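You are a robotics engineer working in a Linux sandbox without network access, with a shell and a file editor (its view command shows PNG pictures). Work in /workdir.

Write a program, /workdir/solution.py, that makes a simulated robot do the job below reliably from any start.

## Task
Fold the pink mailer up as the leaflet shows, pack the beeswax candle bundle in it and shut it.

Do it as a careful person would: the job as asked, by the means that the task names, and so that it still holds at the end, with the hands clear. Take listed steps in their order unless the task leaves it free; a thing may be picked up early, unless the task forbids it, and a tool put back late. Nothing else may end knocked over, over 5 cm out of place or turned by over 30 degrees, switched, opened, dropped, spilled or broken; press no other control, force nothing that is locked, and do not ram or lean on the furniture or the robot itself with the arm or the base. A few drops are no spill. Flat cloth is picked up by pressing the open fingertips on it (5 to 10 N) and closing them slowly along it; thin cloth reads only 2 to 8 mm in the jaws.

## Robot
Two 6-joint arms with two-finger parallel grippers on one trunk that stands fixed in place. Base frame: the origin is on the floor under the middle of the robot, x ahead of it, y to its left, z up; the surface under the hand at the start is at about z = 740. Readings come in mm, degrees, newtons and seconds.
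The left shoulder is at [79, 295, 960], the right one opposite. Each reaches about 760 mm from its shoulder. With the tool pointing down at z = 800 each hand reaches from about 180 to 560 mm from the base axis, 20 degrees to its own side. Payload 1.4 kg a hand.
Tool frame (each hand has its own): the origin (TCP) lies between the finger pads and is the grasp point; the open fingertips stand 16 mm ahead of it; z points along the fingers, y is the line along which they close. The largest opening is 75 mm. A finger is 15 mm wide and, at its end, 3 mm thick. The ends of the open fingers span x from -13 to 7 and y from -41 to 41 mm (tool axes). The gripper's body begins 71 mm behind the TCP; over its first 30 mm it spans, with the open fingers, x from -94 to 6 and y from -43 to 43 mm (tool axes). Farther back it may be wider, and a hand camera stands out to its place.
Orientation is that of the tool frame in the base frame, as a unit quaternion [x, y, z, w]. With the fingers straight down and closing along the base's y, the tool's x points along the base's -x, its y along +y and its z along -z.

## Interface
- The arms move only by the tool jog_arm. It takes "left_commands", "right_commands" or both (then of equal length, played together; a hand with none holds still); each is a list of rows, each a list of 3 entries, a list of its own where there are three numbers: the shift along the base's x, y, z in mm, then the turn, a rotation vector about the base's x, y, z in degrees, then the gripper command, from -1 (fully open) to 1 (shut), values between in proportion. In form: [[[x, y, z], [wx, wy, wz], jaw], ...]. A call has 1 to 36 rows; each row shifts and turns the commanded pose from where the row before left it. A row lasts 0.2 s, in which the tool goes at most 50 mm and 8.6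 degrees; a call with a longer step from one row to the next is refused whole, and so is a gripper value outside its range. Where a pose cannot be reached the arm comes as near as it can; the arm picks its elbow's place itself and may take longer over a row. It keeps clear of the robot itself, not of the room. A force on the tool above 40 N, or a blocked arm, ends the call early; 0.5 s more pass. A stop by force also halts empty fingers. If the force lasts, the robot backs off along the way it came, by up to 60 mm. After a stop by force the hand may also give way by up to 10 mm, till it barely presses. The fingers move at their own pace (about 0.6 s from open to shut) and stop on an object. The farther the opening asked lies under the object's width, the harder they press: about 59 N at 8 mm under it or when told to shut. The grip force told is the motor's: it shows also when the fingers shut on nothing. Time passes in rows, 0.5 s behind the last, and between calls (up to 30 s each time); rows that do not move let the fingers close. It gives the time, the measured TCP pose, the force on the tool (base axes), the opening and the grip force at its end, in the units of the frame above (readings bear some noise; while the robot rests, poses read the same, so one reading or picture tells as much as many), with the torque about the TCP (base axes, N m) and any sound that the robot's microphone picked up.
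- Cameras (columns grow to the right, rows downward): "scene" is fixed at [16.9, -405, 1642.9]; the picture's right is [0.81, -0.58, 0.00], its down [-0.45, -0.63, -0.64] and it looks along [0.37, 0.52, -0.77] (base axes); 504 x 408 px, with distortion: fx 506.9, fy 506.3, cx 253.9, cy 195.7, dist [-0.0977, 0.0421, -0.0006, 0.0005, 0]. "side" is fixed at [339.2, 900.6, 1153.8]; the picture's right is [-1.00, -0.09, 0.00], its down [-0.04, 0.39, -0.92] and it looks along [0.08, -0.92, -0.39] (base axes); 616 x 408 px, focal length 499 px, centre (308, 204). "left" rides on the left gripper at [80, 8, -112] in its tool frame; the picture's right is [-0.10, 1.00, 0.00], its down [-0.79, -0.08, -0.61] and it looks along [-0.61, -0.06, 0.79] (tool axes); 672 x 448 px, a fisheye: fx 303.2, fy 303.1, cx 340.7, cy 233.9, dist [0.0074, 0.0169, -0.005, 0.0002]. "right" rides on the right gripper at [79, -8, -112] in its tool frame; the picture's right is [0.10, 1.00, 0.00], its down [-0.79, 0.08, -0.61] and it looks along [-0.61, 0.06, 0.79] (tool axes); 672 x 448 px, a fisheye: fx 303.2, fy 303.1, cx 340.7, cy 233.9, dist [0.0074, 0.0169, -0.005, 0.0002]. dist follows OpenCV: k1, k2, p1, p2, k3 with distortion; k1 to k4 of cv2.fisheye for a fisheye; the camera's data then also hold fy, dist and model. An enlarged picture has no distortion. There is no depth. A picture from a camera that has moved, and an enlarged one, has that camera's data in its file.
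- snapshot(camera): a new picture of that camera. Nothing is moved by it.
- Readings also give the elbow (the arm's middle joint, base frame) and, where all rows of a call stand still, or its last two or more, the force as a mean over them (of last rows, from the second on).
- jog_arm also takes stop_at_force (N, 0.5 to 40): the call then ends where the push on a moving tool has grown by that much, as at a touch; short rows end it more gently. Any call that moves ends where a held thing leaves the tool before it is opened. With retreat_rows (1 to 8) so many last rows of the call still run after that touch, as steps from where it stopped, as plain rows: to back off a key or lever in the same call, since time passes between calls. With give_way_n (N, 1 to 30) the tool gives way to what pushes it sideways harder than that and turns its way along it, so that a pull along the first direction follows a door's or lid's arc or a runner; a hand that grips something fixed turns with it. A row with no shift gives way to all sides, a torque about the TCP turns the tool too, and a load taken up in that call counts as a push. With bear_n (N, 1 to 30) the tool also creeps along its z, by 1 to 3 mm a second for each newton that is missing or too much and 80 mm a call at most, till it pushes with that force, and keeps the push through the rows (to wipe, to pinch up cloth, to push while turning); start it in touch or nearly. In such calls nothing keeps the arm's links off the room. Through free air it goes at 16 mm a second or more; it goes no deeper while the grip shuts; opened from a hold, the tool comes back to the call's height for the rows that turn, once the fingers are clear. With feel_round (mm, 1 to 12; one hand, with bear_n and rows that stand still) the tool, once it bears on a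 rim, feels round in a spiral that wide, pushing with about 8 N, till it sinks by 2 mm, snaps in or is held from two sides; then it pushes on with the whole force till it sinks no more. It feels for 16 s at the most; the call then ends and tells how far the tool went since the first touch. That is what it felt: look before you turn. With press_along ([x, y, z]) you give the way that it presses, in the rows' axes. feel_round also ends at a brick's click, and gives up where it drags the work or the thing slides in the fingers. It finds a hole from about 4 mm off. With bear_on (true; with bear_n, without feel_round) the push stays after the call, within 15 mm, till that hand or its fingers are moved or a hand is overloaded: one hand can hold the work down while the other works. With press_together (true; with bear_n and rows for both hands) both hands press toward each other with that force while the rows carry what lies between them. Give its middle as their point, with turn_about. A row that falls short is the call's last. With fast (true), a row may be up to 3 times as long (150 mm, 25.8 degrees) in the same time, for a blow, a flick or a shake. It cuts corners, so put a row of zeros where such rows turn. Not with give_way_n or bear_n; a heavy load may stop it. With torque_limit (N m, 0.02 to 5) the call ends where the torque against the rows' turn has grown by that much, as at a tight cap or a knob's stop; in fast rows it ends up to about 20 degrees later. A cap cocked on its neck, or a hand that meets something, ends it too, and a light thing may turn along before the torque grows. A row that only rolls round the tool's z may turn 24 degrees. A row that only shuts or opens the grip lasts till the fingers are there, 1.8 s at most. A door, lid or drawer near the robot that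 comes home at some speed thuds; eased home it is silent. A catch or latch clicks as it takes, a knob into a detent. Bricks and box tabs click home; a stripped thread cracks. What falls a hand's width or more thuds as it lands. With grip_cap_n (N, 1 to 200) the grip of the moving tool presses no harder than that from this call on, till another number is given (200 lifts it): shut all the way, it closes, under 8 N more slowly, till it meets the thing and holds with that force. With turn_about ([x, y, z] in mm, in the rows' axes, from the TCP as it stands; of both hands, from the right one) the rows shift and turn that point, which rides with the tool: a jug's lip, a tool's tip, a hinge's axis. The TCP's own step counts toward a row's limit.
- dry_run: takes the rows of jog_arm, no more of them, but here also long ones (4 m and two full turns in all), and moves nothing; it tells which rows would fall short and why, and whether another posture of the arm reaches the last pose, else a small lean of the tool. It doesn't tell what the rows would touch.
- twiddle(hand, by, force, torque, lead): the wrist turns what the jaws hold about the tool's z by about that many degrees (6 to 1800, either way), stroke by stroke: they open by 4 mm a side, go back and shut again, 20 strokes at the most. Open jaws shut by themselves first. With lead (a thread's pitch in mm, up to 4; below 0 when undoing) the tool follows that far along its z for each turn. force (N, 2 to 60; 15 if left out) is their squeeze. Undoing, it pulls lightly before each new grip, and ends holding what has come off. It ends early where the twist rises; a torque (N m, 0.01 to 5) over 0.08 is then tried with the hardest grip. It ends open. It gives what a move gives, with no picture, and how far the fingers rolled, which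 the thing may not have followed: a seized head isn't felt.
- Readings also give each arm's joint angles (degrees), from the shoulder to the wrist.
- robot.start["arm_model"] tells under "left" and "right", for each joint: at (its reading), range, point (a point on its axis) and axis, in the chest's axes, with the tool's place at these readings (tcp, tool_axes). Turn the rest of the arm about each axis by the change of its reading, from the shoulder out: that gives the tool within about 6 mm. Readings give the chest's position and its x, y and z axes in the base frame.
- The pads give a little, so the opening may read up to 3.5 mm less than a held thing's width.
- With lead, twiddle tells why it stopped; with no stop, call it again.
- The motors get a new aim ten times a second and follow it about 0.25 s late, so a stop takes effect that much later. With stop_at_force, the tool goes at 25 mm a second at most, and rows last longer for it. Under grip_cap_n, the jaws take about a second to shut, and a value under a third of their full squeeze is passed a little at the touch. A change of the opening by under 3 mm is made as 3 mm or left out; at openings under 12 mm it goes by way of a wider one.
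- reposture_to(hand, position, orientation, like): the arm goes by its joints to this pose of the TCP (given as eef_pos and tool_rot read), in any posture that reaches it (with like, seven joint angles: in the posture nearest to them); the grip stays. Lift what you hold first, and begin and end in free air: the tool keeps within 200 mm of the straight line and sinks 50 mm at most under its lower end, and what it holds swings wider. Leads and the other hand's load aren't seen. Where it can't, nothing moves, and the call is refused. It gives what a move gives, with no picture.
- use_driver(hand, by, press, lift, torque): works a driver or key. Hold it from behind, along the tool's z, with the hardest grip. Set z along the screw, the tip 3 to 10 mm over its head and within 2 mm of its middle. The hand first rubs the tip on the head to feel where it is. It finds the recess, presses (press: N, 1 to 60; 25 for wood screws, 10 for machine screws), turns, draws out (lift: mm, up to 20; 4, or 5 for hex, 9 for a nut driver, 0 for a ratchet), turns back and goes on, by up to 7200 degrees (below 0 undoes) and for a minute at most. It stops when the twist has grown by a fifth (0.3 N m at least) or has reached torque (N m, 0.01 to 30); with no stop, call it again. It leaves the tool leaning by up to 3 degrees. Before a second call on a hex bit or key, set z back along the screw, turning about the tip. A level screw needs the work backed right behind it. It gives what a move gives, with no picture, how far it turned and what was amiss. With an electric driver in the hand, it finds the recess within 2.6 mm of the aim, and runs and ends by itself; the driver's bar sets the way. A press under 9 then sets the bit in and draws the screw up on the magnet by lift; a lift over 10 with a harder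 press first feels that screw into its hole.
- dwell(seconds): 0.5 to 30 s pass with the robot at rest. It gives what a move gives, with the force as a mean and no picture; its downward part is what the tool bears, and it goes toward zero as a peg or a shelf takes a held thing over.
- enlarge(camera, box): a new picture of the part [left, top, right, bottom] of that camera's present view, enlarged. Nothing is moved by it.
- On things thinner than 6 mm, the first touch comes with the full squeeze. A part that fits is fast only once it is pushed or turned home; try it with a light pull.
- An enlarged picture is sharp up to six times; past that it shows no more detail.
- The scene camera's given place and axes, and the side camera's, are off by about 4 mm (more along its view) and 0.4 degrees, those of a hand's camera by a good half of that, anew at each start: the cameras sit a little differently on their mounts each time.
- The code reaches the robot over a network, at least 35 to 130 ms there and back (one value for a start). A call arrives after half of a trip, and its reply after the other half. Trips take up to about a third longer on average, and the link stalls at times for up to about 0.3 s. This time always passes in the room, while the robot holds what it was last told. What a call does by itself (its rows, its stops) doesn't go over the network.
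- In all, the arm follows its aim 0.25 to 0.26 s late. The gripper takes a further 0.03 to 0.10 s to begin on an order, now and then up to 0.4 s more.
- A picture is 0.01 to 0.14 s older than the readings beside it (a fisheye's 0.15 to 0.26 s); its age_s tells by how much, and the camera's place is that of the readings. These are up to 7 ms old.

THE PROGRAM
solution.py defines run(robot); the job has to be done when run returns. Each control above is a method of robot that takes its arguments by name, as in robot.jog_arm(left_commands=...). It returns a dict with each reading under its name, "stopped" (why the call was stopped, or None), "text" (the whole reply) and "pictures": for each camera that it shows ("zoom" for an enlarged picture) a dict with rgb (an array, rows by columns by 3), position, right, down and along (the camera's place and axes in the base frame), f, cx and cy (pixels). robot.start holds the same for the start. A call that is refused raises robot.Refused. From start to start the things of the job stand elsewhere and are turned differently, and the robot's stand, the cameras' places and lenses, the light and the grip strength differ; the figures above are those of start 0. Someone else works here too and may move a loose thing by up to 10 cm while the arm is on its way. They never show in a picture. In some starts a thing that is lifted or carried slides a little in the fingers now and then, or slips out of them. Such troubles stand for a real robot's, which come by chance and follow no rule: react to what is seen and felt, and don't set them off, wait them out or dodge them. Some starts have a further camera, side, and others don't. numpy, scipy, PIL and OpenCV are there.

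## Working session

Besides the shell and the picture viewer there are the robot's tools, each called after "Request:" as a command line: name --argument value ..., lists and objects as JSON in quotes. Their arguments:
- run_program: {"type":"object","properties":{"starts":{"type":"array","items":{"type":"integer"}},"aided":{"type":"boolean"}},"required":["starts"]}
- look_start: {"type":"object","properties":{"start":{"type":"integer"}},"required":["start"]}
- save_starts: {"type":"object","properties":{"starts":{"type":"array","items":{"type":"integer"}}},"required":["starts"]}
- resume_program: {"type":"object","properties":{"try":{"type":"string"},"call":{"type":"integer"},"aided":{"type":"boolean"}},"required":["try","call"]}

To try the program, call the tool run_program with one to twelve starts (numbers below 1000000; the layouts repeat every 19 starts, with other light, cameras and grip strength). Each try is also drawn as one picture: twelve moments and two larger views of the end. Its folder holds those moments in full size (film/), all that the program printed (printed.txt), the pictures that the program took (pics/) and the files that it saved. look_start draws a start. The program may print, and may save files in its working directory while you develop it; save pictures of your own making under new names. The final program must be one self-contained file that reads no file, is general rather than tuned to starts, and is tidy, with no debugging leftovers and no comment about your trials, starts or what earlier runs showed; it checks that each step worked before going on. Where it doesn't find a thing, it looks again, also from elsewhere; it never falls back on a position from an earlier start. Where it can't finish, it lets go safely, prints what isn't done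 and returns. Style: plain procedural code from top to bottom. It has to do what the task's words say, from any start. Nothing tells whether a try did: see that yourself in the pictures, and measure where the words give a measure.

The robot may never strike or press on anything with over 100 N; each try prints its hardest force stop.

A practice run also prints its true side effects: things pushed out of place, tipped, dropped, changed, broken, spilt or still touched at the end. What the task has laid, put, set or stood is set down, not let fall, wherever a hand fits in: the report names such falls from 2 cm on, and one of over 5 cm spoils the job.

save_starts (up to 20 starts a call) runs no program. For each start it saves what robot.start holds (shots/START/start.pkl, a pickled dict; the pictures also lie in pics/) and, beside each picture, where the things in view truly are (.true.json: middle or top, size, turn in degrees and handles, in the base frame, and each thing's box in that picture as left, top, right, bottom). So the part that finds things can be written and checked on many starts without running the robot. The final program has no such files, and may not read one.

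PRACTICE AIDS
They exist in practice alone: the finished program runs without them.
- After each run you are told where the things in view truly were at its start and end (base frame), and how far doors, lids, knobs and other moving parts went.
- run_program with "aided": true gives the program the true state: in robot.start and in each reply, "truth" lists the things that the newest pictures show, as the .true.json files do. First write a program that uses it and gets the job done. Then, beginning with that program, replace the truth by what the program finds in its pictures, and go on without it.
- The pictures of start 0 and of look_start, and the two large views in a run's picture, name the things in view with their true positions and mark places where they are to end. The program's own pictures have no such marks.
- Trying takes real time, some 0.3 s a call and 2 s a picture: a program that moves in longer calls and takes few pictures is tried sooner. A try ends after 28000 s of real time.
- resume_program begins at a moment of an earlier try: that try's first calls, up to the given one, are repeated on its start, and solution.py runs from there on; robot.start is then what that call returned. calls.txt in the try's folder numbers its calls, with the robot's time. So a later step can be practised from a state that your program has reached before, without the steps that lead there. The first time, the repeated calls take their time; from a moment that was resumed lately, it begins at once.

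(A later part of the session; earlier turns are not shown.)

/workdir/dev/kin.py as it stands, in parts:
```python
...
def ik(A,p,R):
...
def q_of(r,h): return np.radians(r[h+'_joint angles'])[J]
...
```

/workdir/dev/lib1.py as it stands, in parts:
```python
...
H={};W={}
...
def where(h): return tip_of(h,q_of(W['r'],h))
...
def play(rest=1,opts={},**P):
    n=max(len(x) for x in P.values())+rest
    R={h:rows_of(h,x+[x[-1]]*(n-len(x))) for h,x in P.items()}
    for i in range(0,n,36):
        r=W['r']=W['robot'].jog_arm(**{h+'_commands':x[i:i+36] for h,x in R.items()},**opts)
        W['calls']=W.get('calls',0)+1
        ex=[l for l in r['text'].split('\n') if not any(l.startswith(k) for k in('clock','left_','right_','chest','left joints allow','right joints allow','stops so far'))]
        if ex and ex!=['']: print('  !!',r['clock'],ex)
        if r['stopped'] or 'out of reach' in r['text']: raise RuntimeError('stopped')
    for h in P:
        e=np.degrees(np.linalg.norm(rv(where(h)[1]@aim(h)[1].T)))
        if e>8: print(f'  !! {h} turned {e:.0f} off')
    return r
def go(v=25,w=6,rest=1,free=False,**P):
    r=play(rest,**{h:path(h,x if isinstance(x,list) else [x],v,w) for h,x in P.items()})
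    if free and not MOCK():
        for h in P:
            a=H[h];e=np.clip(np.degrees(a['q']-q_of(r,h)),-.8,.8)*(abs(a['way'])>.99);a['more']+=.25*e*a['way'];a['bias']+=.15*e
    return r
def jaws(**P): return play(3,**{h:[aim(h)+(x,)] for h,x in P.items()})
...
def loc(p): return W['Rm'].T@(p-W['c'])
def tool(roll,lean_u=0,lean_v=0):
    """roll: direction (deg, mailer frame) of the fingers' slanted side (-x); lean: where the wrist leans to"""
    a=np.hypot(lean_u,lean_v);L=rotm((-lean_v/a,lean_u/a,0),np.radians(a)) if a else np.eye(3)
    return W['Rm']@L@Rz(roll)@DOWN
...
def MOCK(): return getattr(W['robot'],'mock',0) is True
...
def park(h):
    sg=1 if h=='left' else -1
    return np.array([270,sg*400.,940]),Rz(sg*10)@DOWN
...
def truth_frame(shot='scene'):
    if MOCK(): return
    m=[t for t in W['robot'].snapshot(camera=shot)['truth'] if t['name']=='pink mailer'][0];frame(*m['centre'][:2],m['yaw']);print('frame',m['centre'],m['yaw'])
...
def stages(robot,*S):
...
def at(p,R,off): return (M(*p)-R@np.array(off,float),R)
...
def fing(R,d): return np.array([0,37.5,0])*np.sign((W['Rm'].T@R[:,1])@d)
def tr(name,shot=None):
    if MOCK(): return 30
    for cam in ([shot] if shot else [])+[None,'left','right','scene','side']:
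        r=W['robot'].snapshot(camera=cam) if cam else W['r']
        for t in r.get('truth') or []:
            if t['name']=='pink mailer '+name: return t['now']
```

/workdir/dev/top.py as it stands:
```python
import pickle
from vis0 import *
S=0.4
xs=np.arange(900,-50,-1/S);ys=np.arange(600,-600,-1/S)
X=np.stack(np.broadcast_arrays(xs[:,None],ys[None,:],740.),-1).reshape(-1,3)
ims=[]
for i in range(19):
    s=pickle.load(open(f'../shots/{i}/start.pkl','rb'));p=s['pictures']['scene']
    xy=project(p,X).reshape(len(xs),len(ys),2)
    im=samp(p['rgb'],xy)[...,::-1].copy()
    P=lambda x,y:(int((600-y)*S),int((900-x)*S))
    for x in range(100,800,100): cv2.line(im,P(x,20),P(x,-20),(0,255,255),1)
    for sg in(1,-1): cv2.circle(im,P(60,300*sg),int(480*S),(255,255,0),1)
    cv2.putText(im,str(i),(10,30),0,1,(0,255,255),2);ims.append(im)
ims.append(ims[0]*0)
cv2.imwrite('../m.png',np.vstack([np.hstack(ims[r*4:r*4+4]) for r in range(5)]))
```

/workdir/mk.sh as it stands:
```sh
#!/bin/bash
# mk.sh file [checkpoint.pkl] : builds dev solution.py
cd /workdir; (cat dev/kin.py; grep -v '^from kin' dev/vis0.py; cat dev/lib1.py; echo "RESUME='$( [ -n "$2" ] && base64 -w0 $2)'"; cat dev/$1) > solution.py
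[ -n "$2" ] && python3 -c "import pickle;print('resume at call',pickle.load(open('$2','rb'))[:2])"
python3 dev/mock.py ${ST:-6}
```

```bash
cd /workdir; cat dev/kin.py; cat dev/vis0.py; cat dev/mock.py
```

```text
import numpy as np
from scipy.spatial.transform import Rotation as Rot
J=[0,1,3,4,5,6]
def rotm(axis,a):
    x,y,z=axis;K=np.array([[0,-z,y],[z,0,-x],[-y,x,0]])
    return np.eye(3)+np.sin(a)*K+(1-np.cos(a))*K@K
def rv(R): return Rot.from_matrix(R).as_rotvec()
def cross(a,b): return np.array([a[1]*b[2]-a[2]*b[1],a[2]*b[0]-a[0]*b[2],a[0]*b[1]-a[1]*b[0]])
def arm_of(s,h):
    m=s['arm_model'][h];C=np.array(s['chest axes']).T;c=np.array(s['chest position'])
    ax=np.array(m['axis'])[J]@C.T; ax/=np.linalg.norm(ax,axis=1)[:,None];pt=np.array(m['point'])[J]@C.T+c
    return dict(at=np.radians(m['at'])[J],lim=np.radians(m['range'])[J],pt=pt,ax=ax,wrist=pt[5]+ax[5]*((pt[4]-pt[5])@ax[5]),
      p=C@np.array(m['tcp'])+c,R=Rot.from_matrix(C@np.array(m['tool_axes']).T).as_matrix())
def fk(A,q,jac=False):
    R=np.eye(3);t=np.zeros(3);P=[];W=[]
    for i in range(6):
        P.append(R@A['pt'][i]+t);W.append(R@A['ax'][i])
        Ri=rotm(A['ax'][i],q[i]-A['at'][i]);t=t+R@(A['pt'][i]-Ri@A['pt'][i]);R=R@Ri
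    p=R@A['p']+t;R=R@A['R']
    if not jac: return p,R
    W=np.array(W);P=np.array(P)
    return p,R,np.vstack([np.cross(W,p-P).T,W.T]),P
def turn(ax,a,b): return np.arctan2(ax@cross(a,b),a@b-(a@ax)*(b@ax))
def ik(A,p,R):
    ax,pt,at=A['ax'],A['pt'],A['at'];D=R@A['R'].T;C=p+D@(A['wrist']-A['p'])
    d1=turn(ax[0],A['wrist']-pt[0],C-pt[0]);B=rotm(ax[0],-d1);D=B@D;C=B@(C-pt[0])+pt[0];w=D@ax[5]
    s=np.sign(ax[1]@cross(ax[4],ax[5]))
    d5=s*(np.arcsin(np.clip(ax[1]@w,-1,1))-np.arcsin(ax[1]@ax[5]));R5=rotm(ax[4],d5)
    dp=turn(ax[1],R5@ax[5],w);Rp=rotm(ax[1],dp);d6=turn(ax[5],ax[4],(Rp@R5).T@D@ax[4])
    g=C-Rp@(A['wrist']-pt[3])-pt[1];a=pt[2]-pt[1];b=pt[3]-pt[2];la,lb=np.linalg.norm(a),np.linalg.norm(b)
    k=(g@g-la*la-lb*lb)/(2*la*lb)
    if abs(k)>1: return None
    d3=np.arccos(k)-turn(ax[1],a,b);d2=turn(ax[1],a+rotm(ax[1],d3)@b,g)
    q=at+[d1,d2,d3,dp-d2-d3,d5,d6];mid=A['lim'].mean(1)
    return (q-mid+np.pi)%(2*np.pi)-np.pi+mid
def margin(A,q): return -99 if q is None else np.degrees(np.minimum(q-A['lim'][:,0],A['lim'][:,1]-q).min())
def pose_of(r,h): return np.array(r[h+'_eef_pos']),Rot.from_quat(r[h+'_tool_rot']).as_matrix()
def q_of(r,h): return np.radians(r[h+'_joint angles'])[J]
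DOWN=np.diag([-1.,1,-1])
def Rz(d): return rotm((0,0,1),np.radians(d))
def Ry(d): return rotm((0,1,0),np.radians(d))
def Rx(d): return rotm((1,0,0),np.radians(d))
import numpy as np, cv2
from scipy.optimize import least_squares
from kin import *
HALF=[(0,-94.7),(5.5,-96),(9.5,-100),(11,-105.4),(93.6,-105.4),(93.6,-103.6),(118.3,-101.6),(143.2,-87.3),(143.2,-61.4),(139.3,-57.4),(139.3,-55.9),(148.3,-55.9),(148.3,-51.7),(203.7,-48.7),(203.7,-41),(206.7,-37),(206.7,-20),(203.7,-17),(203.7,17),(206.7,20),(206.7,37),(203.7,41),(203.7,48.7),(148.3,51.7),(148.3,55.9),(139.3,55.9),(139.3,57.4),(143.2,61.4),(143.2,87.3),(118.3,101.6),(93.6,103.6),(93.6,105.6),(85.7,105.6),(85.7,108.7),(91.5,109.7),(97.5,113),(105.5,119.5),(113.5,129.6),(120.5,141),(127.2,153),(127.2,189.7),(85.7,204.3),(85.7,211.3),(80.4,211.3),(80.4,234),(78.6,242.5),(74,249.7),(66.8,254.3),(58.4,256)]
OUT=np.array(HALF+[(-u,v) for u,v in HALF[::-1][:-1]])
def samples(poly,step=5):
    P=[];N=[]
    for a,b in zip(poly,np.roll(poly,-1,0)):
        L=np.linalg.norm(b-a)
        if L<6: continue
        n=max(1,int((L-4)/step));d=(b-a)/L
        for t in (np.arange(n)+.5)/n: P.append(a+d*(2+t*(L-4)));N.append((d[1],-d[0]))
    return np.array(P),np.array(N)
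def project(pic,X,pos=None,Rc=None):
    if pos is None: pos=np.array(pic['position']);Rc=np.array([pic['right'],pic['down'],pic['along']]).T
    d=(X-pos)@Rc
    k=pic.get('dist');f=np.array([pic['f'],pic.get('fy',pic['f'])])
    if pic.get('model')=='fisheye':
        r=np.hypot(d[:,0],d[:,1])+1e-9;t=np.arctan2(r,d[:,2]);t2=t*t
        xy=d[:,:2]*(t*(1+t2*(k[0]+t2*(k[1]+t2*(k[2]+t2*k[3]))))/r)[:,None]
    else:
        xy=d[:,:2]/np.maximum(d[:,2:],1)
        if k is not None:
            x,y=xy.T;r2=np.minimum(x*x+y*y,1);g=1+r2*(k[0]+r2*(k[1]+r2*k[4]))
            xy=np.c_[x*g+2*k[2]*x*y+k[3]*(r2+2*x*x),y*g+k[2]*(r2+2*y*y)+2*k[3]*x*y]
    return xy*f+[pic['cx'],pic['cy']]
def pinkness(rgb):
    f=cv2.GaussianBlur(rgb.astype('f4'),(0,0),.7)
    return (f[...,0]-f[...,1])/(f[...,0]+f[...,1]+20), f[...,0]
def samp(im,xy): return cv2.remap(im,xy[...,0].astype('f4'),xy[...,1].astype('f4'),cv2.INTER_LINEAR,borderValue=0)
def edges(pk,red,xy,n,reach):
    t=np.arange(-reach-4,reach+4.01,.5)
    L=xy[:,None]+t[None,:,None]*n[:,None]
    a=samp(pk,L);r=samp(red,L)
    ok=(a[:,:-16]>.07)&(a[:,16:]<-.05)
    g=(r[:,7:-9]-r[:,9:-7])*ok
    gs=g/(1+(t[8:-8]/reach)**2)
    i=gs.argmax(1);k=np.arange(len(i));good=(g[k,i]>4)&(i>0)&(i<g.shape[1]-1)
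    i=np.clip(i,1,g.shape[1]-2);gg=(r[:,7:-9]-r[:,9:-7])
    y0,y1,y2=gg[k,i-1],gg[k,i],gg[k,i+1]
    return t[8:-8][i]+.5*np.clip(.5*(y0-y2)/np.minimum(y0-2*y1+y2,-1e-3),-1,1),good
def fit_cam(pic,c,yaw,off=0):
    P,N=samples(OUT);R=Rz(yaw);X=np.c_[P,np.zeros(len(P))]@R.T+c;Xn=X+np.c_[N,np.zeros(len(P))]@R.T
    T=np.c_[-N[:,1],N[:,0],np.zeros(len(P))]@R.T
    pk,red=pinkness(pic['rgb'])
    p0=np.array(pic['position']);R0=Rot.from_matrix(np.array([pic['right'],pic['down'],pic['along']]).T).as_matrix()
    x=np.zeros(6)
    cam=lambda x:(p0+x[:3],Rot.from_rotvec(np.radians(x[3:])).as_matrix()@R0)
    for reach in(40,40,25,15,8,4,3,2):
        xy=project(pic,X,*cam(x));t=project(pic,X+T,*cam(x))-xy;n=np.c_[t[:,1],-t[:,0]];n/=np.linalg.norm(n,axis=1)[:,None]
        n*=np.sign(((project(pic,Xn,*cam(x))-xy)*n).sum(1))[:,None]
        d,g=edges(pk,red,xy,n,reach)
        if g.sum()<30: return None
        tg=xy[g]+d[g,None]*n[g]
        f=lambda x:np.r_[((project(pic,X[g],*cam(x))+off-tg)*n[g]).sum(1),x[:3]/10*reach/4,x[3:]/5]
        sol=least_squares(f,x,loss='cauchy',f_scale=reach/6);x=sol.x
    return cam(x),x,g.sum(),np.median(abs(f(x))),X[g],tg,n[g]
import sys,pickle,json,io,contextlib,numpy as np
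sys.path.insert(0,'/workdir');sys.path.insert(0,'/workdir/dev')
import kin
from scipy.spatial.transform import Rotation as Rot
class Mock:
    mock=True
    class Refused(Exception): pass
    def __init__(s,st):
        s.start=pickle.load(open(f'/workdir/shots/{st%19}/start.pkl','rb'));s.start['truth']=json.load(open(f'/workdir/shots/{st%19}/pics/000_scene.true.json'))['things']
        s.A={h:kin.arm_of(s.start,h) for h in('left','right')};s.P={h:kin.pose_of(s.start,h) for h in s.A};s.r=dict(s.start,text='',truth=[]);s.log=[]
    def jog_arm(s,**k):
        r=dict(s.r);n=0
        for h in s.A:
            for d,w,j in k.get(h+'_commands',[]):
                p,R=s.P[h];s.P[h]=(p+d,Rot.from_rotvec(np.radians(w)).as_matrix()@R);r[h+'_gripper_width']=(1-j)*37.5
            n=max(n,len(k.get(h+'_commands',[])))
            q=np.degrees(kin.ik(s.A[h],*s.P[h]));r[h+'_joint angles']=np.insert(q,2,0);r[h+'_eef_pos']=s.P[h][0];r[h+'_tool_rot']=Rot.from_matrix(s.P[h][1]).as_quat()
        r['clock']+=.6+.2*n;s.r=r;return r
    def snapshot(s,**k): return s.r
    def enlarge(s,**k): return s.r
    def dwell(s,**k): return s.r
if __name__=='__main__':
    import solution
    m=Mock(int(sys.argv[1]));b=io.StringIO()
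    try:
        with contextlib.redirect_stdout(b): solution.run(m)
        print('mock ok',round(m.r['clock']))
    except Exception as e:
        import traceback;print(b.getvalue()[-300:]);print(''.join(traceback.format_tb(e.__traceback__)[1:3]),repr(e))
```

```bash
cd /workdir; cat dev/e4.py dev/e6.py dev/e9.py; cd dev; python3 top.py; ls ../runs | tail -40 | tr '\n' ' '
```

```text
def pre():
    frame(323,268,-89.62)
    calib_views('left')
    R=tool(90,0,-10)
    go(left=(M(0,20,30),R),free=True);go(left=(M(0,20,10),R),v=5,free=True)
    go(left=(M(0,20,-6),R),v=3)
    go(left=(M(283,45,-6),R),v=10)
    go(left=(M(270,45,60),R));go(left=park('left'))
    if MOCK(): frame(346,44,-83)
    truth_frame()
    calib_views('right');jaws(right=1,left=1)
def hold():
    Rr=tool(90,25,-10)
    go(right=[(M(70,30,60),Rr)])
    go(right=(M(70,30,10),Rr),v=8,free=True)
    go(right=(M(70,30,-7),Rr),v=3);err('right')
def side():
    truth_frame()
    R=tool(90,-12,0);o=np.array([0,37.5,0])*np.sign(loc(W['c']+R[:,1])[0])*-1
    jaws(left=-1)
    go(left=[at((-212,0,60),R,o)]);
    z=touch('left',(-212,0),R,o)
    for u in(-206,-200,-194,-188): go(left=at((u,0,z-1),R,o),v=3);print(pt('left',o),end='');err('left')
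    angles()
    for u,dz in((-188,3),(-187,8),(-184,16),(-178,26)): go(left=at((u,0,z+dz),R,o),v=3);print(pt('left',o),end='');err('left');angles(shot='left')
def run(robot): stages(robot,pre,hold,side)
def pre(): pass
def jw(w): return 1-w/37.5
def pinch(psi,w,z,u=-25,vp=-36):
    R=tool(0,0,psi);o=fing(R,[0,1,0])*w/75
    return at((u,vp,z),R,o)+(jw(w),)
def fingers(h):
    p,R=where(h);w=W['r'][h+'_gripper_width']/2
    return f"{loc(p-R[:,1]*w)} {loc(p+R[:,1]*w)} w {2*w} gf {W['r'][h+'_finger_force']} F {W['Rm'].T@W['r'][h+'_ft_force']}"
def lift():
    go(right=park('right'));jaws(left=-1)
    for z,seq in((-22,((0,66),(0,63),(5,63),(10,63),(10,60),(14,60),(17,60),(17,57),(21,57),(25,57),(25,54),(30,54),(35,54))),):
        truth_frame('left');print('---',z)
        go(left=[pinch(0,75,60)[:2],pinch(0,75,30)[:2]])
        go(left=pinch(0,75,10)[:2],v=8,free=True)
        go(left=pinch(0,75,z)[:2],v=4)
        for p,w in seq:
            play(0,left=[pinch(p,w,z,vp=-36-(69-w)*.8)]);print(p,w,fingers('left'),tr('front wall'))
        play(3,left=[pinch(p,75,-5)]);print('rel',tr('front wall'))
        go(left=pinch(10,75,60)[:2]);print('rel',tr('front wall'))
def run(robot): stages(robot,pre,lift)
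def pre(): pass
def jw(w): return 1-w/37.5
def pinch(psi,w,z,up=-133):
    R=tool(90,psi,0);o=fing(R,[1,0,0])*w/75
    return at((up,0,z),R,o)+(jw(w),)
def fingers(h):
    p,R=where(h);w=W['r'][h+'_gripper_width']/2
    return f"{loc(p-R[:,1]*w)} {loc(p+R[:,1]*w)} w {2*w} gf {W['r'][h+'_finger_force']}"
def lift():
    go(right=park('right'));jaws(left=-1);z=-16
    truth_frame('left')
    go(left=[pinch(0,75,60)[:2],pinch(0,75,30)[:2]])
    go(left=pinch(0,75,10)[:2],v=8,free=True)
    go(left=pinch(0,75,z)[:2],v=4)
    play(8,dict(grip_cap_n=12),left=[pinch(0,70,z)[:2]+(1,)]);print(fingers('left'))
    for p in(4,8,12,16,20,25,30,35,40):
        play(0,left=[pinch(p-2,69-p/5,z)[:2],pinch(p,69-p/5,z)[:2]]);print(p,fingers('left'),end='');angles()
        if W['r']['left_gripper_width']<45 and not MOCK(): break
    play(3,left=[pinch(p,75,-5)]);angles('rel')
    go(left=pinch(20,75,80)[:2]);angles('rel',shot='left')
def run(robot): stages(robot,pre,lift)
002_start0 003_start13 004_start3 005_start3 006_start13 007_start13 007_start16 007_start3 008_start13 009_start6 010_start6 011_start6 012_start6 013_start6 014_start6 015_start6 016_start6 017_start6 018_start6 019_start6 020_start6 021_start6 022_start6 023_start6 024_start6 025_start6 026_start6 027_start6 028_start6 029_start6 030_start6 031_start6 032_start6 
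```

View /workdir/m.png

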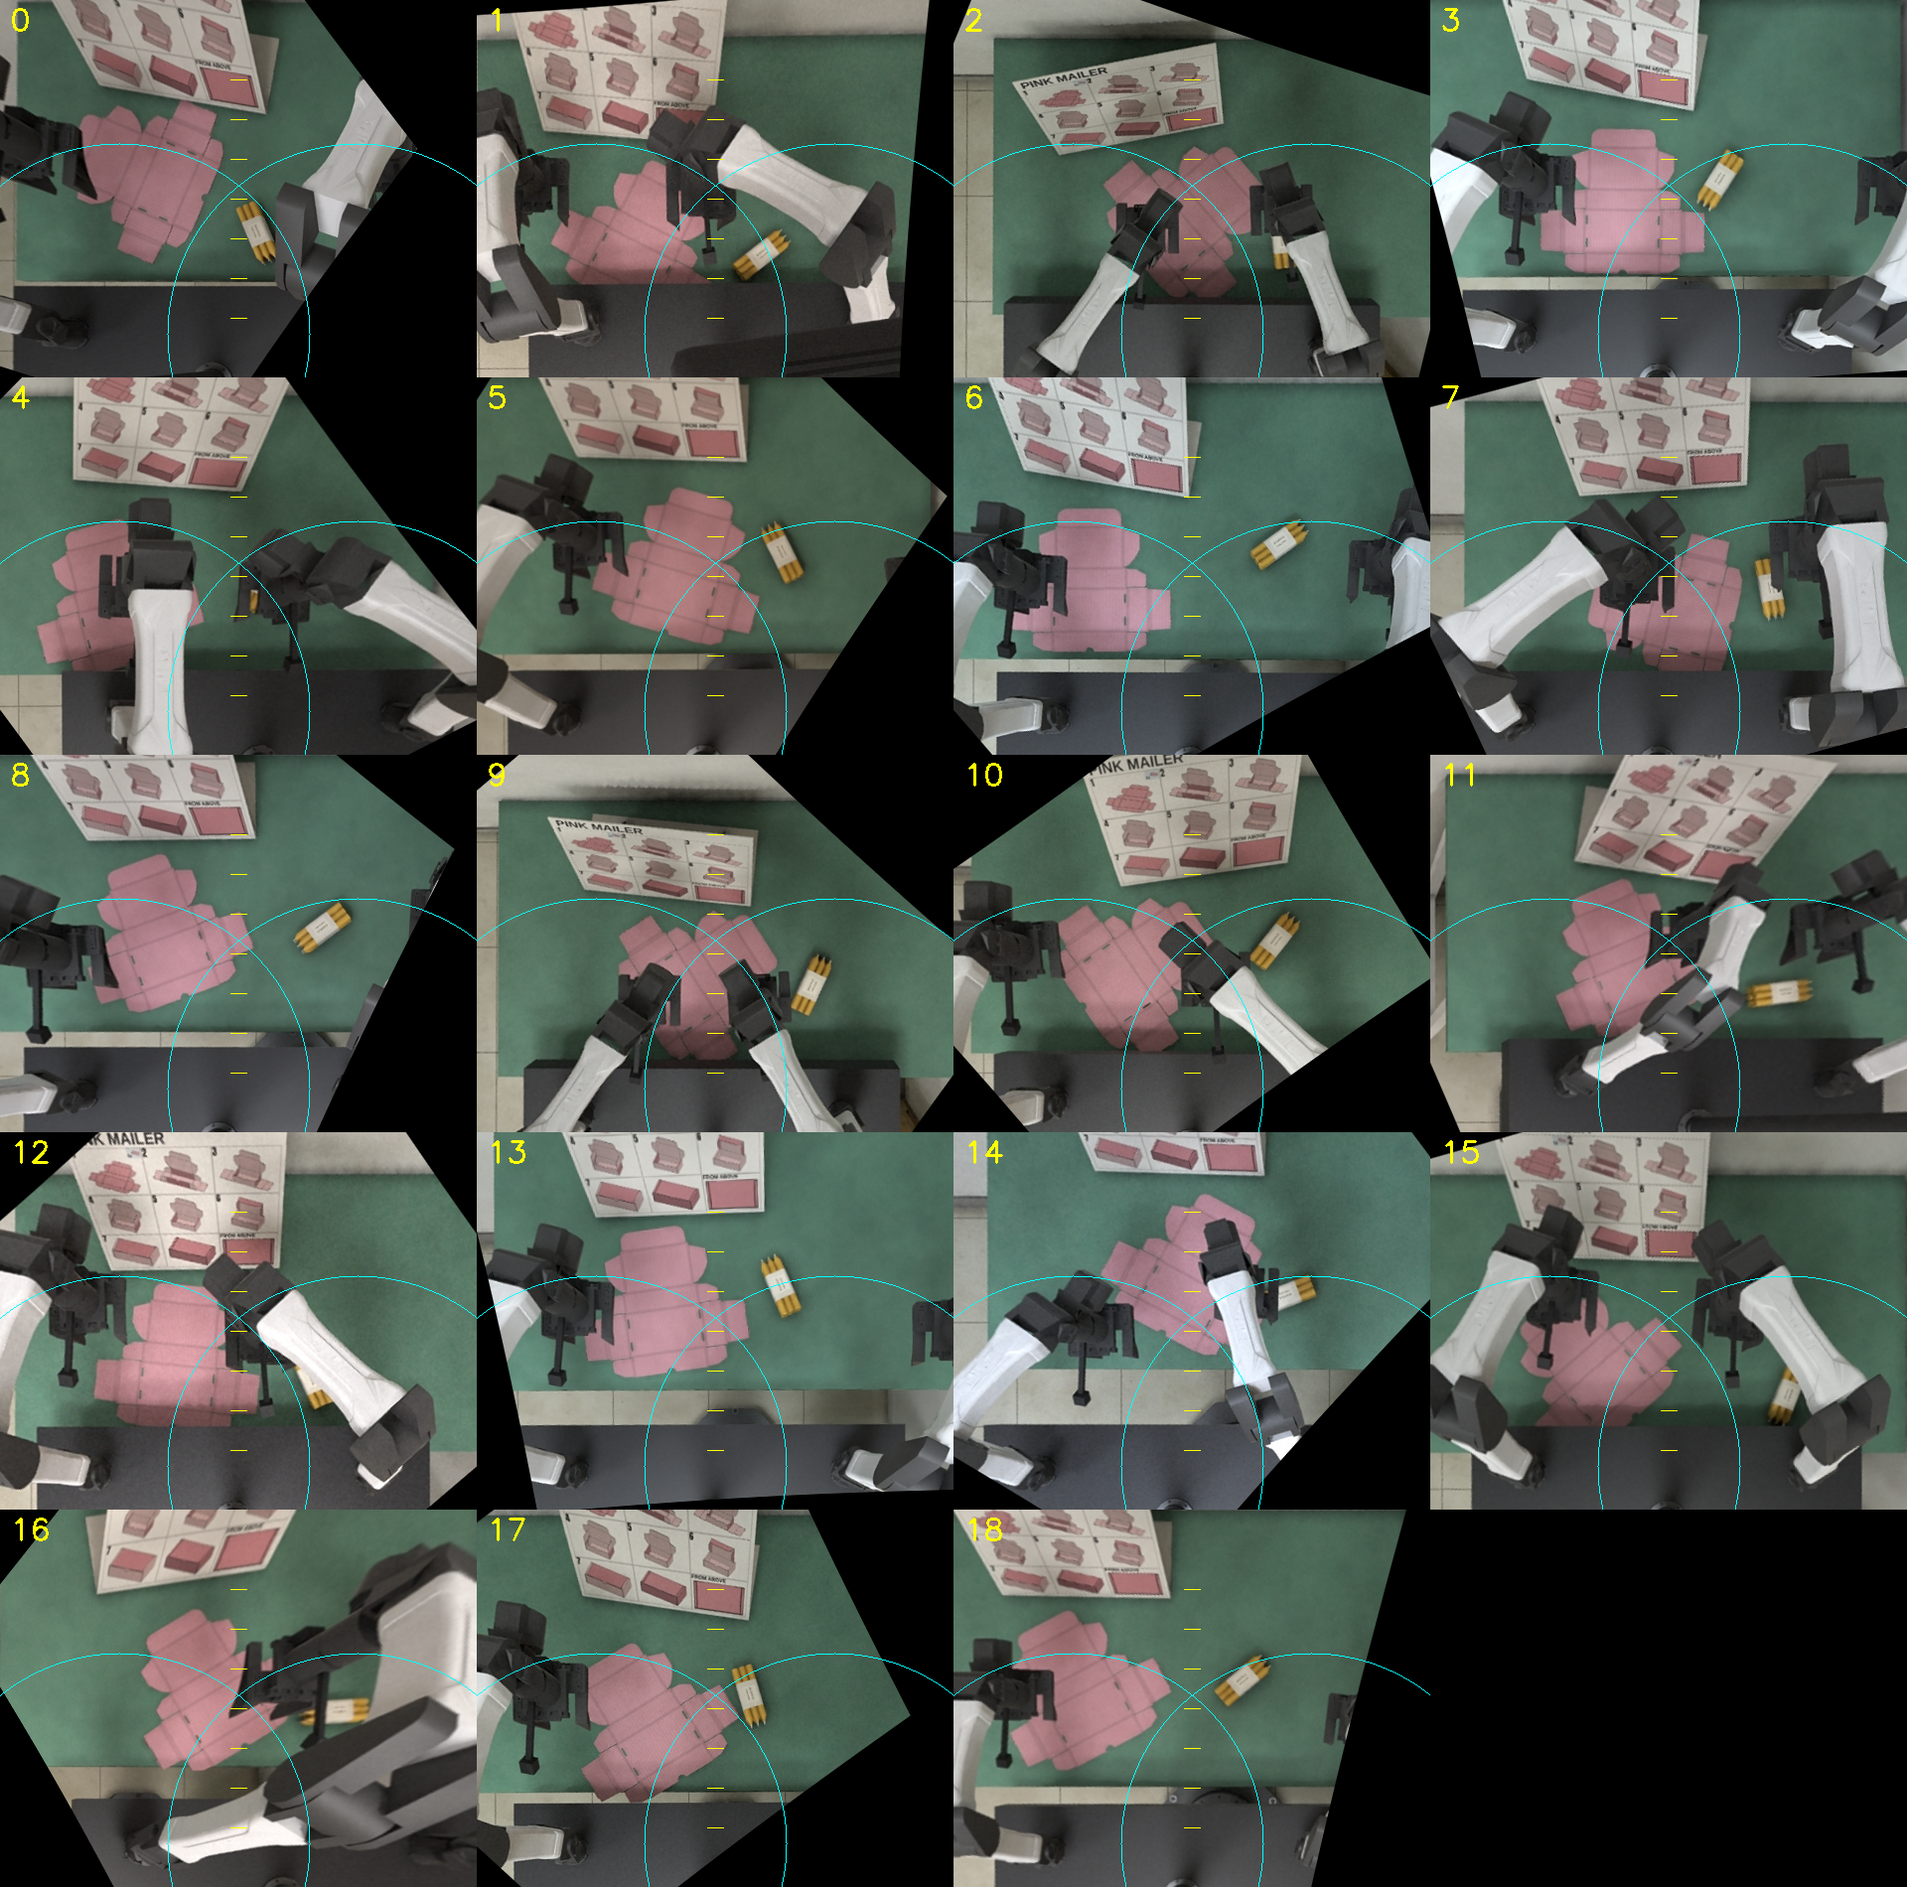

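View /workdir/start0/pics/000_scene.png

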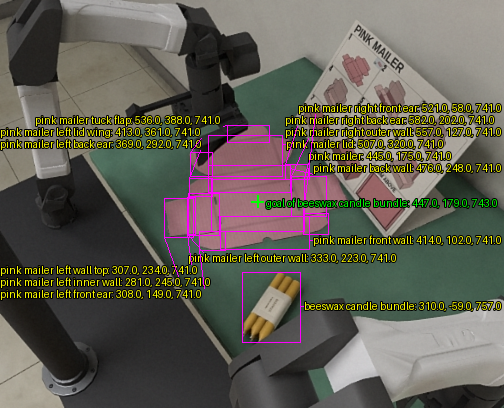

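```bash
cd /workdir
cat > dev/e13.py <<'E'
def pre(): pass
def pinch(psi,w,z,u=-25,vp=-36):
    R=tool(0,0,psi);o=fing(R,[0,1,0])*w/75
    return at((u,vp,z),R,o)
def fingers(h):
    p,R=where(h);w=W['r'][h+'_gripper_width']/2
    return f"{loc(p-R[:,1]*w)} {loc(p+R[:,1]*w)} w {2*w} gf {W['r'][h+'_finger_force']} F {W['Rm'].T@W['r'][h+'_ft_force']}"
def lift():
    go(right=park('right'));jaws(left=-1)
    for z,cap in((-20,12),(-20,12),(-20,12)):
        truth_frame('left');print('---',z)
        go(left=[pinch(0,75,60),pinch(0,75,30)])
        go(left=pinch(0,75,10),v=8,free=True)
        go(left=pinch(0,75,z),v=4);print(fingers('left'))
        play(4,dict(grip_cap_n=cap),left=[pinch(0,70,z)+(1,)]);print(fingers('left'))
        play(0,left=[pinch(p,69-p/8,z) for p in(7,14,21,28)]);print(fingers('left'),tr('front wall'))
        play(3,left=[pinch(28,75,-5)+(-1,)]);print('rel',tr('front wall'))
        go(left=pinch(20,75,70));print('rel',tr('front wall'))
def run(robot): stages(robot,pre,lift)
E
./mk.sh e13.py runs/015_start6/ck_pre.pkl
```

```text
resume at call (24, 'pre')
mock ok 92
```

Request:
resume_program --try "015_start6" --call 24 --aided true

```text
start 6: the program ran to its end; ended at 95 s after 26 calls; force stops 0; side effects: none; picture: runs/033_start6/film.png
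truly, at the start (base frame, mm): pink mailer middle [323.0, 268.0, 741.0], turned -90.0 degrees; beeswax candle bundle middle [485.0, -208.0, 757.0], turned -54.0 degrees; pink mailer inside top [327.0, 268.0, 743.0], turned -90.0 degrees; pink mailer front wall middle [244.0, 267.0, 741.0], turned to 0.0 degrees (shut 90.0, open 0.0); pink mailer left front ear middle [244.0, 383.0, 741.0], turned to -0.0 degrees (shut 90.0, open 0.0); pink mailer left outer wall middle [322.0, 389.0, 741.0], turned to -0.0 degrees (shut 90.0, open 0.0); pink mailer back wall middle [403.0, 268.0, 741.0], turned to -0.0 degrees (shut 90.0, open 0.0); pink mailer right front ear middle [246.0, 151.0, 741.0], turned to -0.0 degrees (shut 90.0, open 0.0); pink mailer left wall top middle [322.0, 418.0, 741.0], turned to 0.0 degrees (shut 90.0, open 0.0); pink mailer right outer wall middle [324.0, 146.0, 741.0], turned to -0.0 degrees (shut 90.0, open 0.0); pink mailer left back ear middle [400.0, 384.0, 741.0], turned to 0.0 degrees (shut 90.0, open 0.0); pink mailer left inner wall middle [322.0, 446.0, 741.0], turned to 0.0 degrees (shut 90.0, open 0.0); pink mailer right wall top middle [324.0, 117.0, 741.0], turned to 0.0 degrees (shut 90.0, open 0.0); pink mailer right back ear middle [402.0, 152.0, 741.0], turned to 0.0 degrees (shut 90.0, open 0.0); pink mailer right inner wall middle [324.0, 89.0, 741.0], turned to 0.0 degrees (shut 90.0, open 0.0); pink mailer lid middle [481.0, 269.0, 741.0], turned to -0.0 degrees (shut 90.0, open 0.0)
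truly, at the end (base frame, mm): pink mailer middle [335.0, 44.0, 742.0], turned -82.0 degrees; beeswax candle bundle middle [485.0, -208.0, 757.0], turned -54.0 degrees; pink mailer inside top [339.0, 44.0, 743.0], turned -82.0 degrees; pink mailer front wall middle [257.0, 32.0, 742.0], turned to 0.2 degrees (shut 90.0, open 0.0); pink mailer left front ear middle [241.0, 147.0, 742.0], turned to 0.0 degrees (shut 90.0, open 0.0); pink mailer left outer wall middle [317.0, 164.0, 742.0], turned to 0.5 degrees (shut 90.0, open 0.0); pink mailer right front ear middle [275.0, -82.0, 742.0], turned to 0.1 degrees (shut 90.0, open 0.0); pink mailer left wall top middle [313.0, 193.0, 742.0], turned to -0.0 degrees (shut 90.0, open 0.0); pink mailer back wall middle [414.0, 56.0, 742.0], turned to 0.0 degrees (shut 90.0, open 0.0); pink mailer right outer wall middle [353.0, -76.0, 742.0], turned to 0.3 degrees (shut 90.0, open 0.0); pink mailer left inner wall middle [309.0, 221.0, 742.0], turned to -0.0 degrees (shut 90.0, open 0.0); pink mailer left back ear middle [395.0, 170.0, 742.0], turned to 0.5 degrees (shut 90.0, open 0.0); pink mailer right wall top middle [357.0, -105.0, 742.0], turned to -0.0 degrees (shut 90.0, open 0.0); pink mailer right back ear middle [429.0, -59.0, 742.0], turned to 0.4 degrees (shut 90.0, open 0.0); pink mailer right inner wall middle [361.0, -133.0, 742.0], turned to 0.0 degrees (shut 90.0, open 0.0); pink mailer lid middle [491.0, 67.0, 742.0], turned to -0.0 degrees (shut 90.0, open 0.0)
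truly, parts that move: pink mailer front wall turns from 90 (shut) to 0 (open) degrees: 0 at the start, 0 to 0.8 on the way, 0.2 at the end; pink mailer left front ear turns from 90 (shut) to 0 (open) degrees: -0 at the start, -0 to -0 on the way, 0 at the end; pink mailer left outer wall turns from 90 (shut) to 0 (open) degrees: -0 at the start, -0 to 0.6 on the way, 0.5 at the end; pink mailer back wall turns from 90 (shut) to 0 (open) degrees: -0 at the start, -0 to 0.1 on the way, 0 at the end; pink mailer right front ear turns from 90 (shut) to 0 (open) degrees: -0 at the start, -0 to 0.1 on the way, 0.1 at the end; pink mailer left wall top turns from 90 (shut) to 0 (open) degrees: 0 at the start, 0 to 0 on the way, -0 at the end; pink mailer right outer wall turns from 90 (shut) to 0 (open) degrees: -0 at the start, -0 to 0.5 on the way, 0.3 at the end; pink mailer left back ear turns from 90 (shut) to 0 (open) degrees: 0 at the start, 0 to 0.5 on the way, 0.5 at the end
frame [340.0, 40.0, 742.0] -84.0
--- -20
[ -24.8 -113.6   -0.1] [-23.6 -39.    0.2] w 74.6 gf 0.1 F [-2.1 -4.6 17.3]
[ -24.7 -106.9   -0.1] [-23.7 -38.8   0.6] w 68.2 gf 13.6 F [-2.7 -8.2 16.8]
[-21.9 -81.6  24.7] [-22.7 -42.7   3.6] w 44.2 gf 0.0 F [-0.5  1.6  8.3] 0.2
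rel 0.2
rel 0.2
frame [340.0, 41.0, 742.0] -83.0
--- -20
[ -25.5 -110.5   -0.9] [-25.9 -35.6   0.6] w 74.9 gf 0.1 F [-2.2 -3.9 17.5]
[ -25.7 -108.    -0.8] [-26.  -36.    0.6] w 72.0 gf 13.1 F [-3.4 -6.4 17.1]
[-22.8 -86.1  27.9] [-24.  -38.6   2.7] w 53.8 gf 0.1 F [-2.1 -2.   8.6] 0.1
rel 0.1
rel 0.1
frame [338.0, 42.0, 741.0] -82.0
--- -20
[ -24.9 -110.2   -0.7] [-25.2 -35.6   0.8] w 74.6 gf 0.1 F [-1.8 -3.9 17.7]
[ -25.  -107.8   -0.4] [-25.1 -36.4   0.7] w 71.5 gf 10.2 F [-3.6 -7.2 14.5]
[-21.9 -87.5  30.1] [-23.3 -37.2   3.1] w 57.1 gf 0.0 F [-1.8 -2.1  9.1] 0.2
rel 0.2
rel 0.2
== lift done, call 50
```

```bash
cd /workdir; cat > dev/e13.py <<'E'
def pre(): pass
def pinch(psi,w,z,u=-25,vp=-36):
    R=tool(0,0,psi);o=fing(R,[0,1,0])*w/75
    return at((u,vp,z),R,o)
def fingers(h):
    p,R=where(h);w=W['r'][h+'_gripper_width']/2
    return f"{loc(p-R[:,1]*w)[1:]} {loc(p+R[:,1]*w)[1:]} w {2*w} gf {W['r'][h+'_finger_force']} F {(W['Rm'].T@W['r'][h+'_ft_force'])[1:]}"
def lift():
    go(right=park('right'));jaws(left=-1)
    for z,cap,seq in((-25,15,((2,),(4,),(6,),(6,),(6,),(6,6,6,6,6),(8,),(10,),(12,),(14,))),(-25,15,((2,),(3,),(9,16,23,30)))):
        truth_frame('left');print('---',z)
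        go(left=[pinch(0,75,60),pinch(0,75,30)])
        go(left=pinch(0,75,10),v=8,free=True)
        go(left=pinch(0,75,z),v=4)
        play(4,dict(grip_cap_n=cap),left=[pinch(0,70,z)+(1,)]);print(fingers('left'))
        for s in seq:
            play(0,left=[pinch(p,69-p/8,z-p/3) for p in s]);print(s[-1],fingers('left'),tr('front wall'))
        play(3,left=[pinch(s[-1],75,-8)+(-1,)])
        go(left=pinch(s[-1],75,70));print('rel',tr('front wall'))
def run(robot): stages(robot,pre,lift)
E
./mk.sh e13.py runs/015_start6/ck_pre.pkl
```

```text
resume at call (24, 'pre')
mock ok 90
```

Request:
resume_program --try "015_start6" --call 24 --aided true

```text
start 6: the program ran to its end; ended at 93 s after 29 calls; force stops 0; side effects: none; picture: runs/034_start6/film.png
truly, at the start (base frame, mm): pink mailer middle [323.0, 268.0, 741.0], turned -90.0 degrees; beeswax candle bundle middle [485.0, -208.0, 757.0], turned -54.0 degrees; pink mailer inside top [327.0, 268.0, 743.0], turned -90.0 degrees; pink mailer front wall middle [244.0, 267.0, 741.0], turned to 0.0 degrees (shut 90.0, open 0.0); pink mailer left front ear middle [244.0, 383.0, 741.0], turned to -0.0 degrees (shut 90.0, open 0.0); pink mailer left outer wall middle [322.0, 389.0, 741.0], turned to -0.0 degrees (shut 90.0, open 0.0); pink mailer back wall middle [403.0, 268.0, 741.0], turned to -0.0 degrees (shut 90.0, open 0.0); pink mailer right front ear middle [246.0, 151.0, 741.0], turned to -0.0 degrees (shut 90.0, open 0.0); pink mailer left wall top middle [322.0, 418.0, 741.0], turned to 0.0 degrees (shut 90.0, open 0.0); pink mailer right outer wall middle [324.0, 146.0, 741.0], turned to -0.0 degrees (shut 90.0, open 0.0); pink mailer left back ear middle [400.0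, 384.0, 741.0], turned to 0.0 degrees (shut 90.0, open 0.0); pink mailer left inner wall middle [322.0, 446.0, 741.0], turned to 0.0 degrees (shut 90.0, open 0.0); pink mailer right wall top middle [324.0, 117.0, 741.0], turned to 0.0 degrees (shut 90.0, open 0.0); pink mailer right back ear middle [402.0, 152.0, 741.0], turned to 0.0 degrees (shut 90.0, open 0.0); pink mailer right inner wall middle [324.0, 89.0, 741.0], turned to 0.0 degrees (shut 90.0, open 0.0); pink mailer lid middle [481.0, 269.0, 741.0], turned to -0.0 degrees (shut 90.0, open 0.0)
truly, at the end (base frame, mm): pink mailer middle [334.0, 39.0, 741.0], turned -84.0 degrees; beeswax candle bundle middle [485.0, -208.0, 757.0], turned -54.0 degrees; pink mailer inside top [338.0, 39.0, 743.0], turned -84.0 degrees; pink mailer front wall middle [255.0, 30.0, 743.0], turned to 3.2 degrees (shut 90.0, open 0.0); pink mailer left front ear middle [244.0, 146.0, 743.0], turned to 0.0 degrees (shut 90.0, open 0.0); pink mailer left outer wall middle [321.0, 160.0, 742.0], turned to 0.1 degrees (shut 90.0, open 0.0); pink mailer back wall middle [413.0, 47.0, 742.0], turned to 0.0 degrees (shut 90.0, open 0.0); pink mailer right front ear middle [268.0, -85.0, 743.0], turned to 0.0 degrees (shut 90.0, open 0.0); pink mailer left wall top middle [318.0, 188.0, 742.0], turned to 0.0 degrees (shut 90.0, open 0.0); pink mailer right outer wall middle [347.0, -82.0, 742.0], turned to 0.2 degrees (shut 90.0, open 0.0); pink mailer left back ear middle [399.0, 162.0, 742.0], turned to 0.3 degrees (shut 90.0, open 0.0); pink mailer left inner wall middle [315.0, 217.0, 742.0], turned to 0.0 degrees (shut 90.0, open 0.0); pink mailer right wall top middle [350.0, -111.0, 742.0], turned to 0.0 degrees (shut 90.0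, open 0.0); pink mailer right back ear middle [424.0, -68.0, 742.0], turned to 0.0 degrees (shut 90.0, open 0.0); pink mailer right inner wall middle [353.0, -139.0, 742.0], turned to 0.0 degrees (shut 90.0, open 0.0); pink mailer lid middle [490.0, 55.0, 742.0], turned to -0.0 degrees (shut 90.0, open 0.0)
truly, parts that move: pink mailer front wall turns from 90 (shut) to 0 (open) degrees: 0 at the start, 0 to 13.9 on the way, 3.2 at the end; pink mailer left front ear turns from 90 (shut) to 0 (open) degrees: -0 at the start, -0 to -0 on the way, 0 at the end; pink mailer left outer wall turns from 90 (shut) to 0 (open) degrees: -0 at the start, -0 to 0.1 on the way, 0.1 at the end; pink mailer back wall turns from 90 (shut) to 0 (open) degrees: -0 at the start, -0 to -0 on the way, 0 at the end; pink mailer right front ear turns from 90 (shut) to 0 (open) degrees: -0 at the start, -0 to -0 on the way, 0 at the end; pink mailer left wall top turns from 90 (shut) to 0 (open) degrees: 0 at the start, 0 to 0 on the way, 0 at the end; pink mailer right outer wall turns from 90 (shut) to 0 (open) degrees: -0 at the start, -0 to 0.2 on the way, 0.2 at the end; pink mailer left back ear turns from 90 (shut) to 0 (open) degrees: 0 at the start, 0 to 0.3 on the way, 0.3 at the end
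frame [340.0, 40.0, 742.0] -84.0
--- -25
[-107.1   -0.6] [-39.4   0.4] w 67.7 gf 16.2 F [-8.8 20.1]
2 [-107.3    2.1] [-39.6   0.2] w 67.7 gf 15.9 F [-7.1 17.8] 4.1
4 [-106.7    4.8] [-39.5   0.7] w 67.4 gf 15.4 F [-7.5 19. ] 6.8
6 [-106.4    7.3] [-39.6   0.7] w 67.2 gf 14.3 F [-7.3 19. ] 9.5
6 [-106.9    6.8] [-40.    0.1] w 67.2 gf 14.1 F [-6.7 18.9] 9.6
6 [-106.9    6.8] [-40.    0.1] w 67.2 gf 14.1 F [-7.6 18.2] 9.6
6 [-106.4    6.8] [-39.6   0.1] w 67.2 gf 14.0 F [-6. 18.] 9.6
8 [-105.9    9. ] [-39.4   0.3] w 67.0 gf 12.7 F [-7.5 18.9] 12.1
10 [-105.4   11.8] [-39.6   0.5] w 66.7 gf 11.1 F [-6.7 18.9] 13.9
12 [-92.8  11.4] [-41.1   0.6] w 52.8 gf 0.1 F [-1.9 17. ] 0.1
14 [-80.9   9.5] [-42.3   0.8] w 39.6 gf 0.0 F [-1.6 16. ] 0.1
rel 0.1
frame [339.0, 39.0, 742.0] -84.0
--- -25
[-107.2   -1.1] [-34.    0.3] w 73.2 gf 9.5 F [-6.7 18.5]
2 [-107.7    1.8] [-35.    0.5] w 72.7 gf 13.8 F [-7.1 17.5] 2.9
3 [-107.5    2.9] [-35.1   0.5] w 72.5 gf 14.0 F [-6.8 17.8] 4.3
30 [-84.7  28.7] [-39.9   2. ] w 52.1 gf 0.0 F [-0.7 14.7] 3.2
rel 3.2
== lift done, call 53
```

```bash
cd /workdir; python3 - <<'E'
s=open('dev/lib1.py').read()
s=s.replace("""        W['calls']=W.get('calls',0)+1
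""","""        W['calls']=W.get('calls',0)+1
        if i+36>=n:
            for h in P: W.setdefault('log',[]).append((h,ik(H[h]['A'],*H[h]['cmd']),q_of(r,h),np.r_[r[h+'_ft_force'],r[h+'_wrist_torque']],H[h]['way'].copy(),H[h]['q'].copy()))
""")
open('dev/lib1.py','w').write(s)
E
cat > dev/e13.py <<'E'
def pre(): pass
def fingers(h):
    p,R=where(h);w=W['r'][h+'_gripper_width']/2
    return f"{loc(p-R[:,1]*w)} {loc(p+R[:,1]*w)} w {2*w} gf {W['r'][h+'_finger_force']} F {(W['Rm'].T@W['r'][h+'_ft_force'])}"
def pinch_up(h,name,p,d,L,roll,a=8,z=-30,cap=22):
    d=np.array(d,float)
    def pose(psi,w,z):
        R=tool(roll,*(-psi*d));return at((*(p-a*d),z),R,fing(R,[*-d,0])*w/75)
    truth_frame(h);print('---',name,a,z,cap)
    go(**{h:[pose(0,75,80),pose(0,75,30)]})
    go(v=8,free=True,**{h:pose(0,75,10)})
    go(v=4,**{h:pose(0,75,z)});print(fingers(h))
    w=L+a
    play(4,dict(grip_cap_n=cap),**{h:[pose(0,x,z)+(1,) for x in np.linspace(75,w,4)[1:]]});print(fingers(h))
    for s in((2,4),(7,10),(13,16),(19,22),(26,30),(35,40)):
        play(0,**{h:[pose(x,w,z-x/4) for x in s]});print(s[-1],fingers(h),tr(name))
        if W['r'][h+'_gripper_width']<w-8 and not MOCK(): break
    play(3,**{h:[pose(s[-1],75,-12)+(-1,)]})
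    go(**{h:pose(s[-1],75,70)});print('rel',tr(name))
def lift():
    go(right=park('right'));jaws(left=-1)
    pinch_up('left','front wall',np.array([-35,-54.]),(0,-1),51.4,0)
    pinch_up('left','left wall top',np.array([-146.7,0.]),(-1,0),57,90)
def run(robot): stages(robot,pre,lift)
E
./mk.sh e13.py runs/015_start6/ck_pre.pkl
```

```text
resume at call (24, 'pre')
mock ok 95
```

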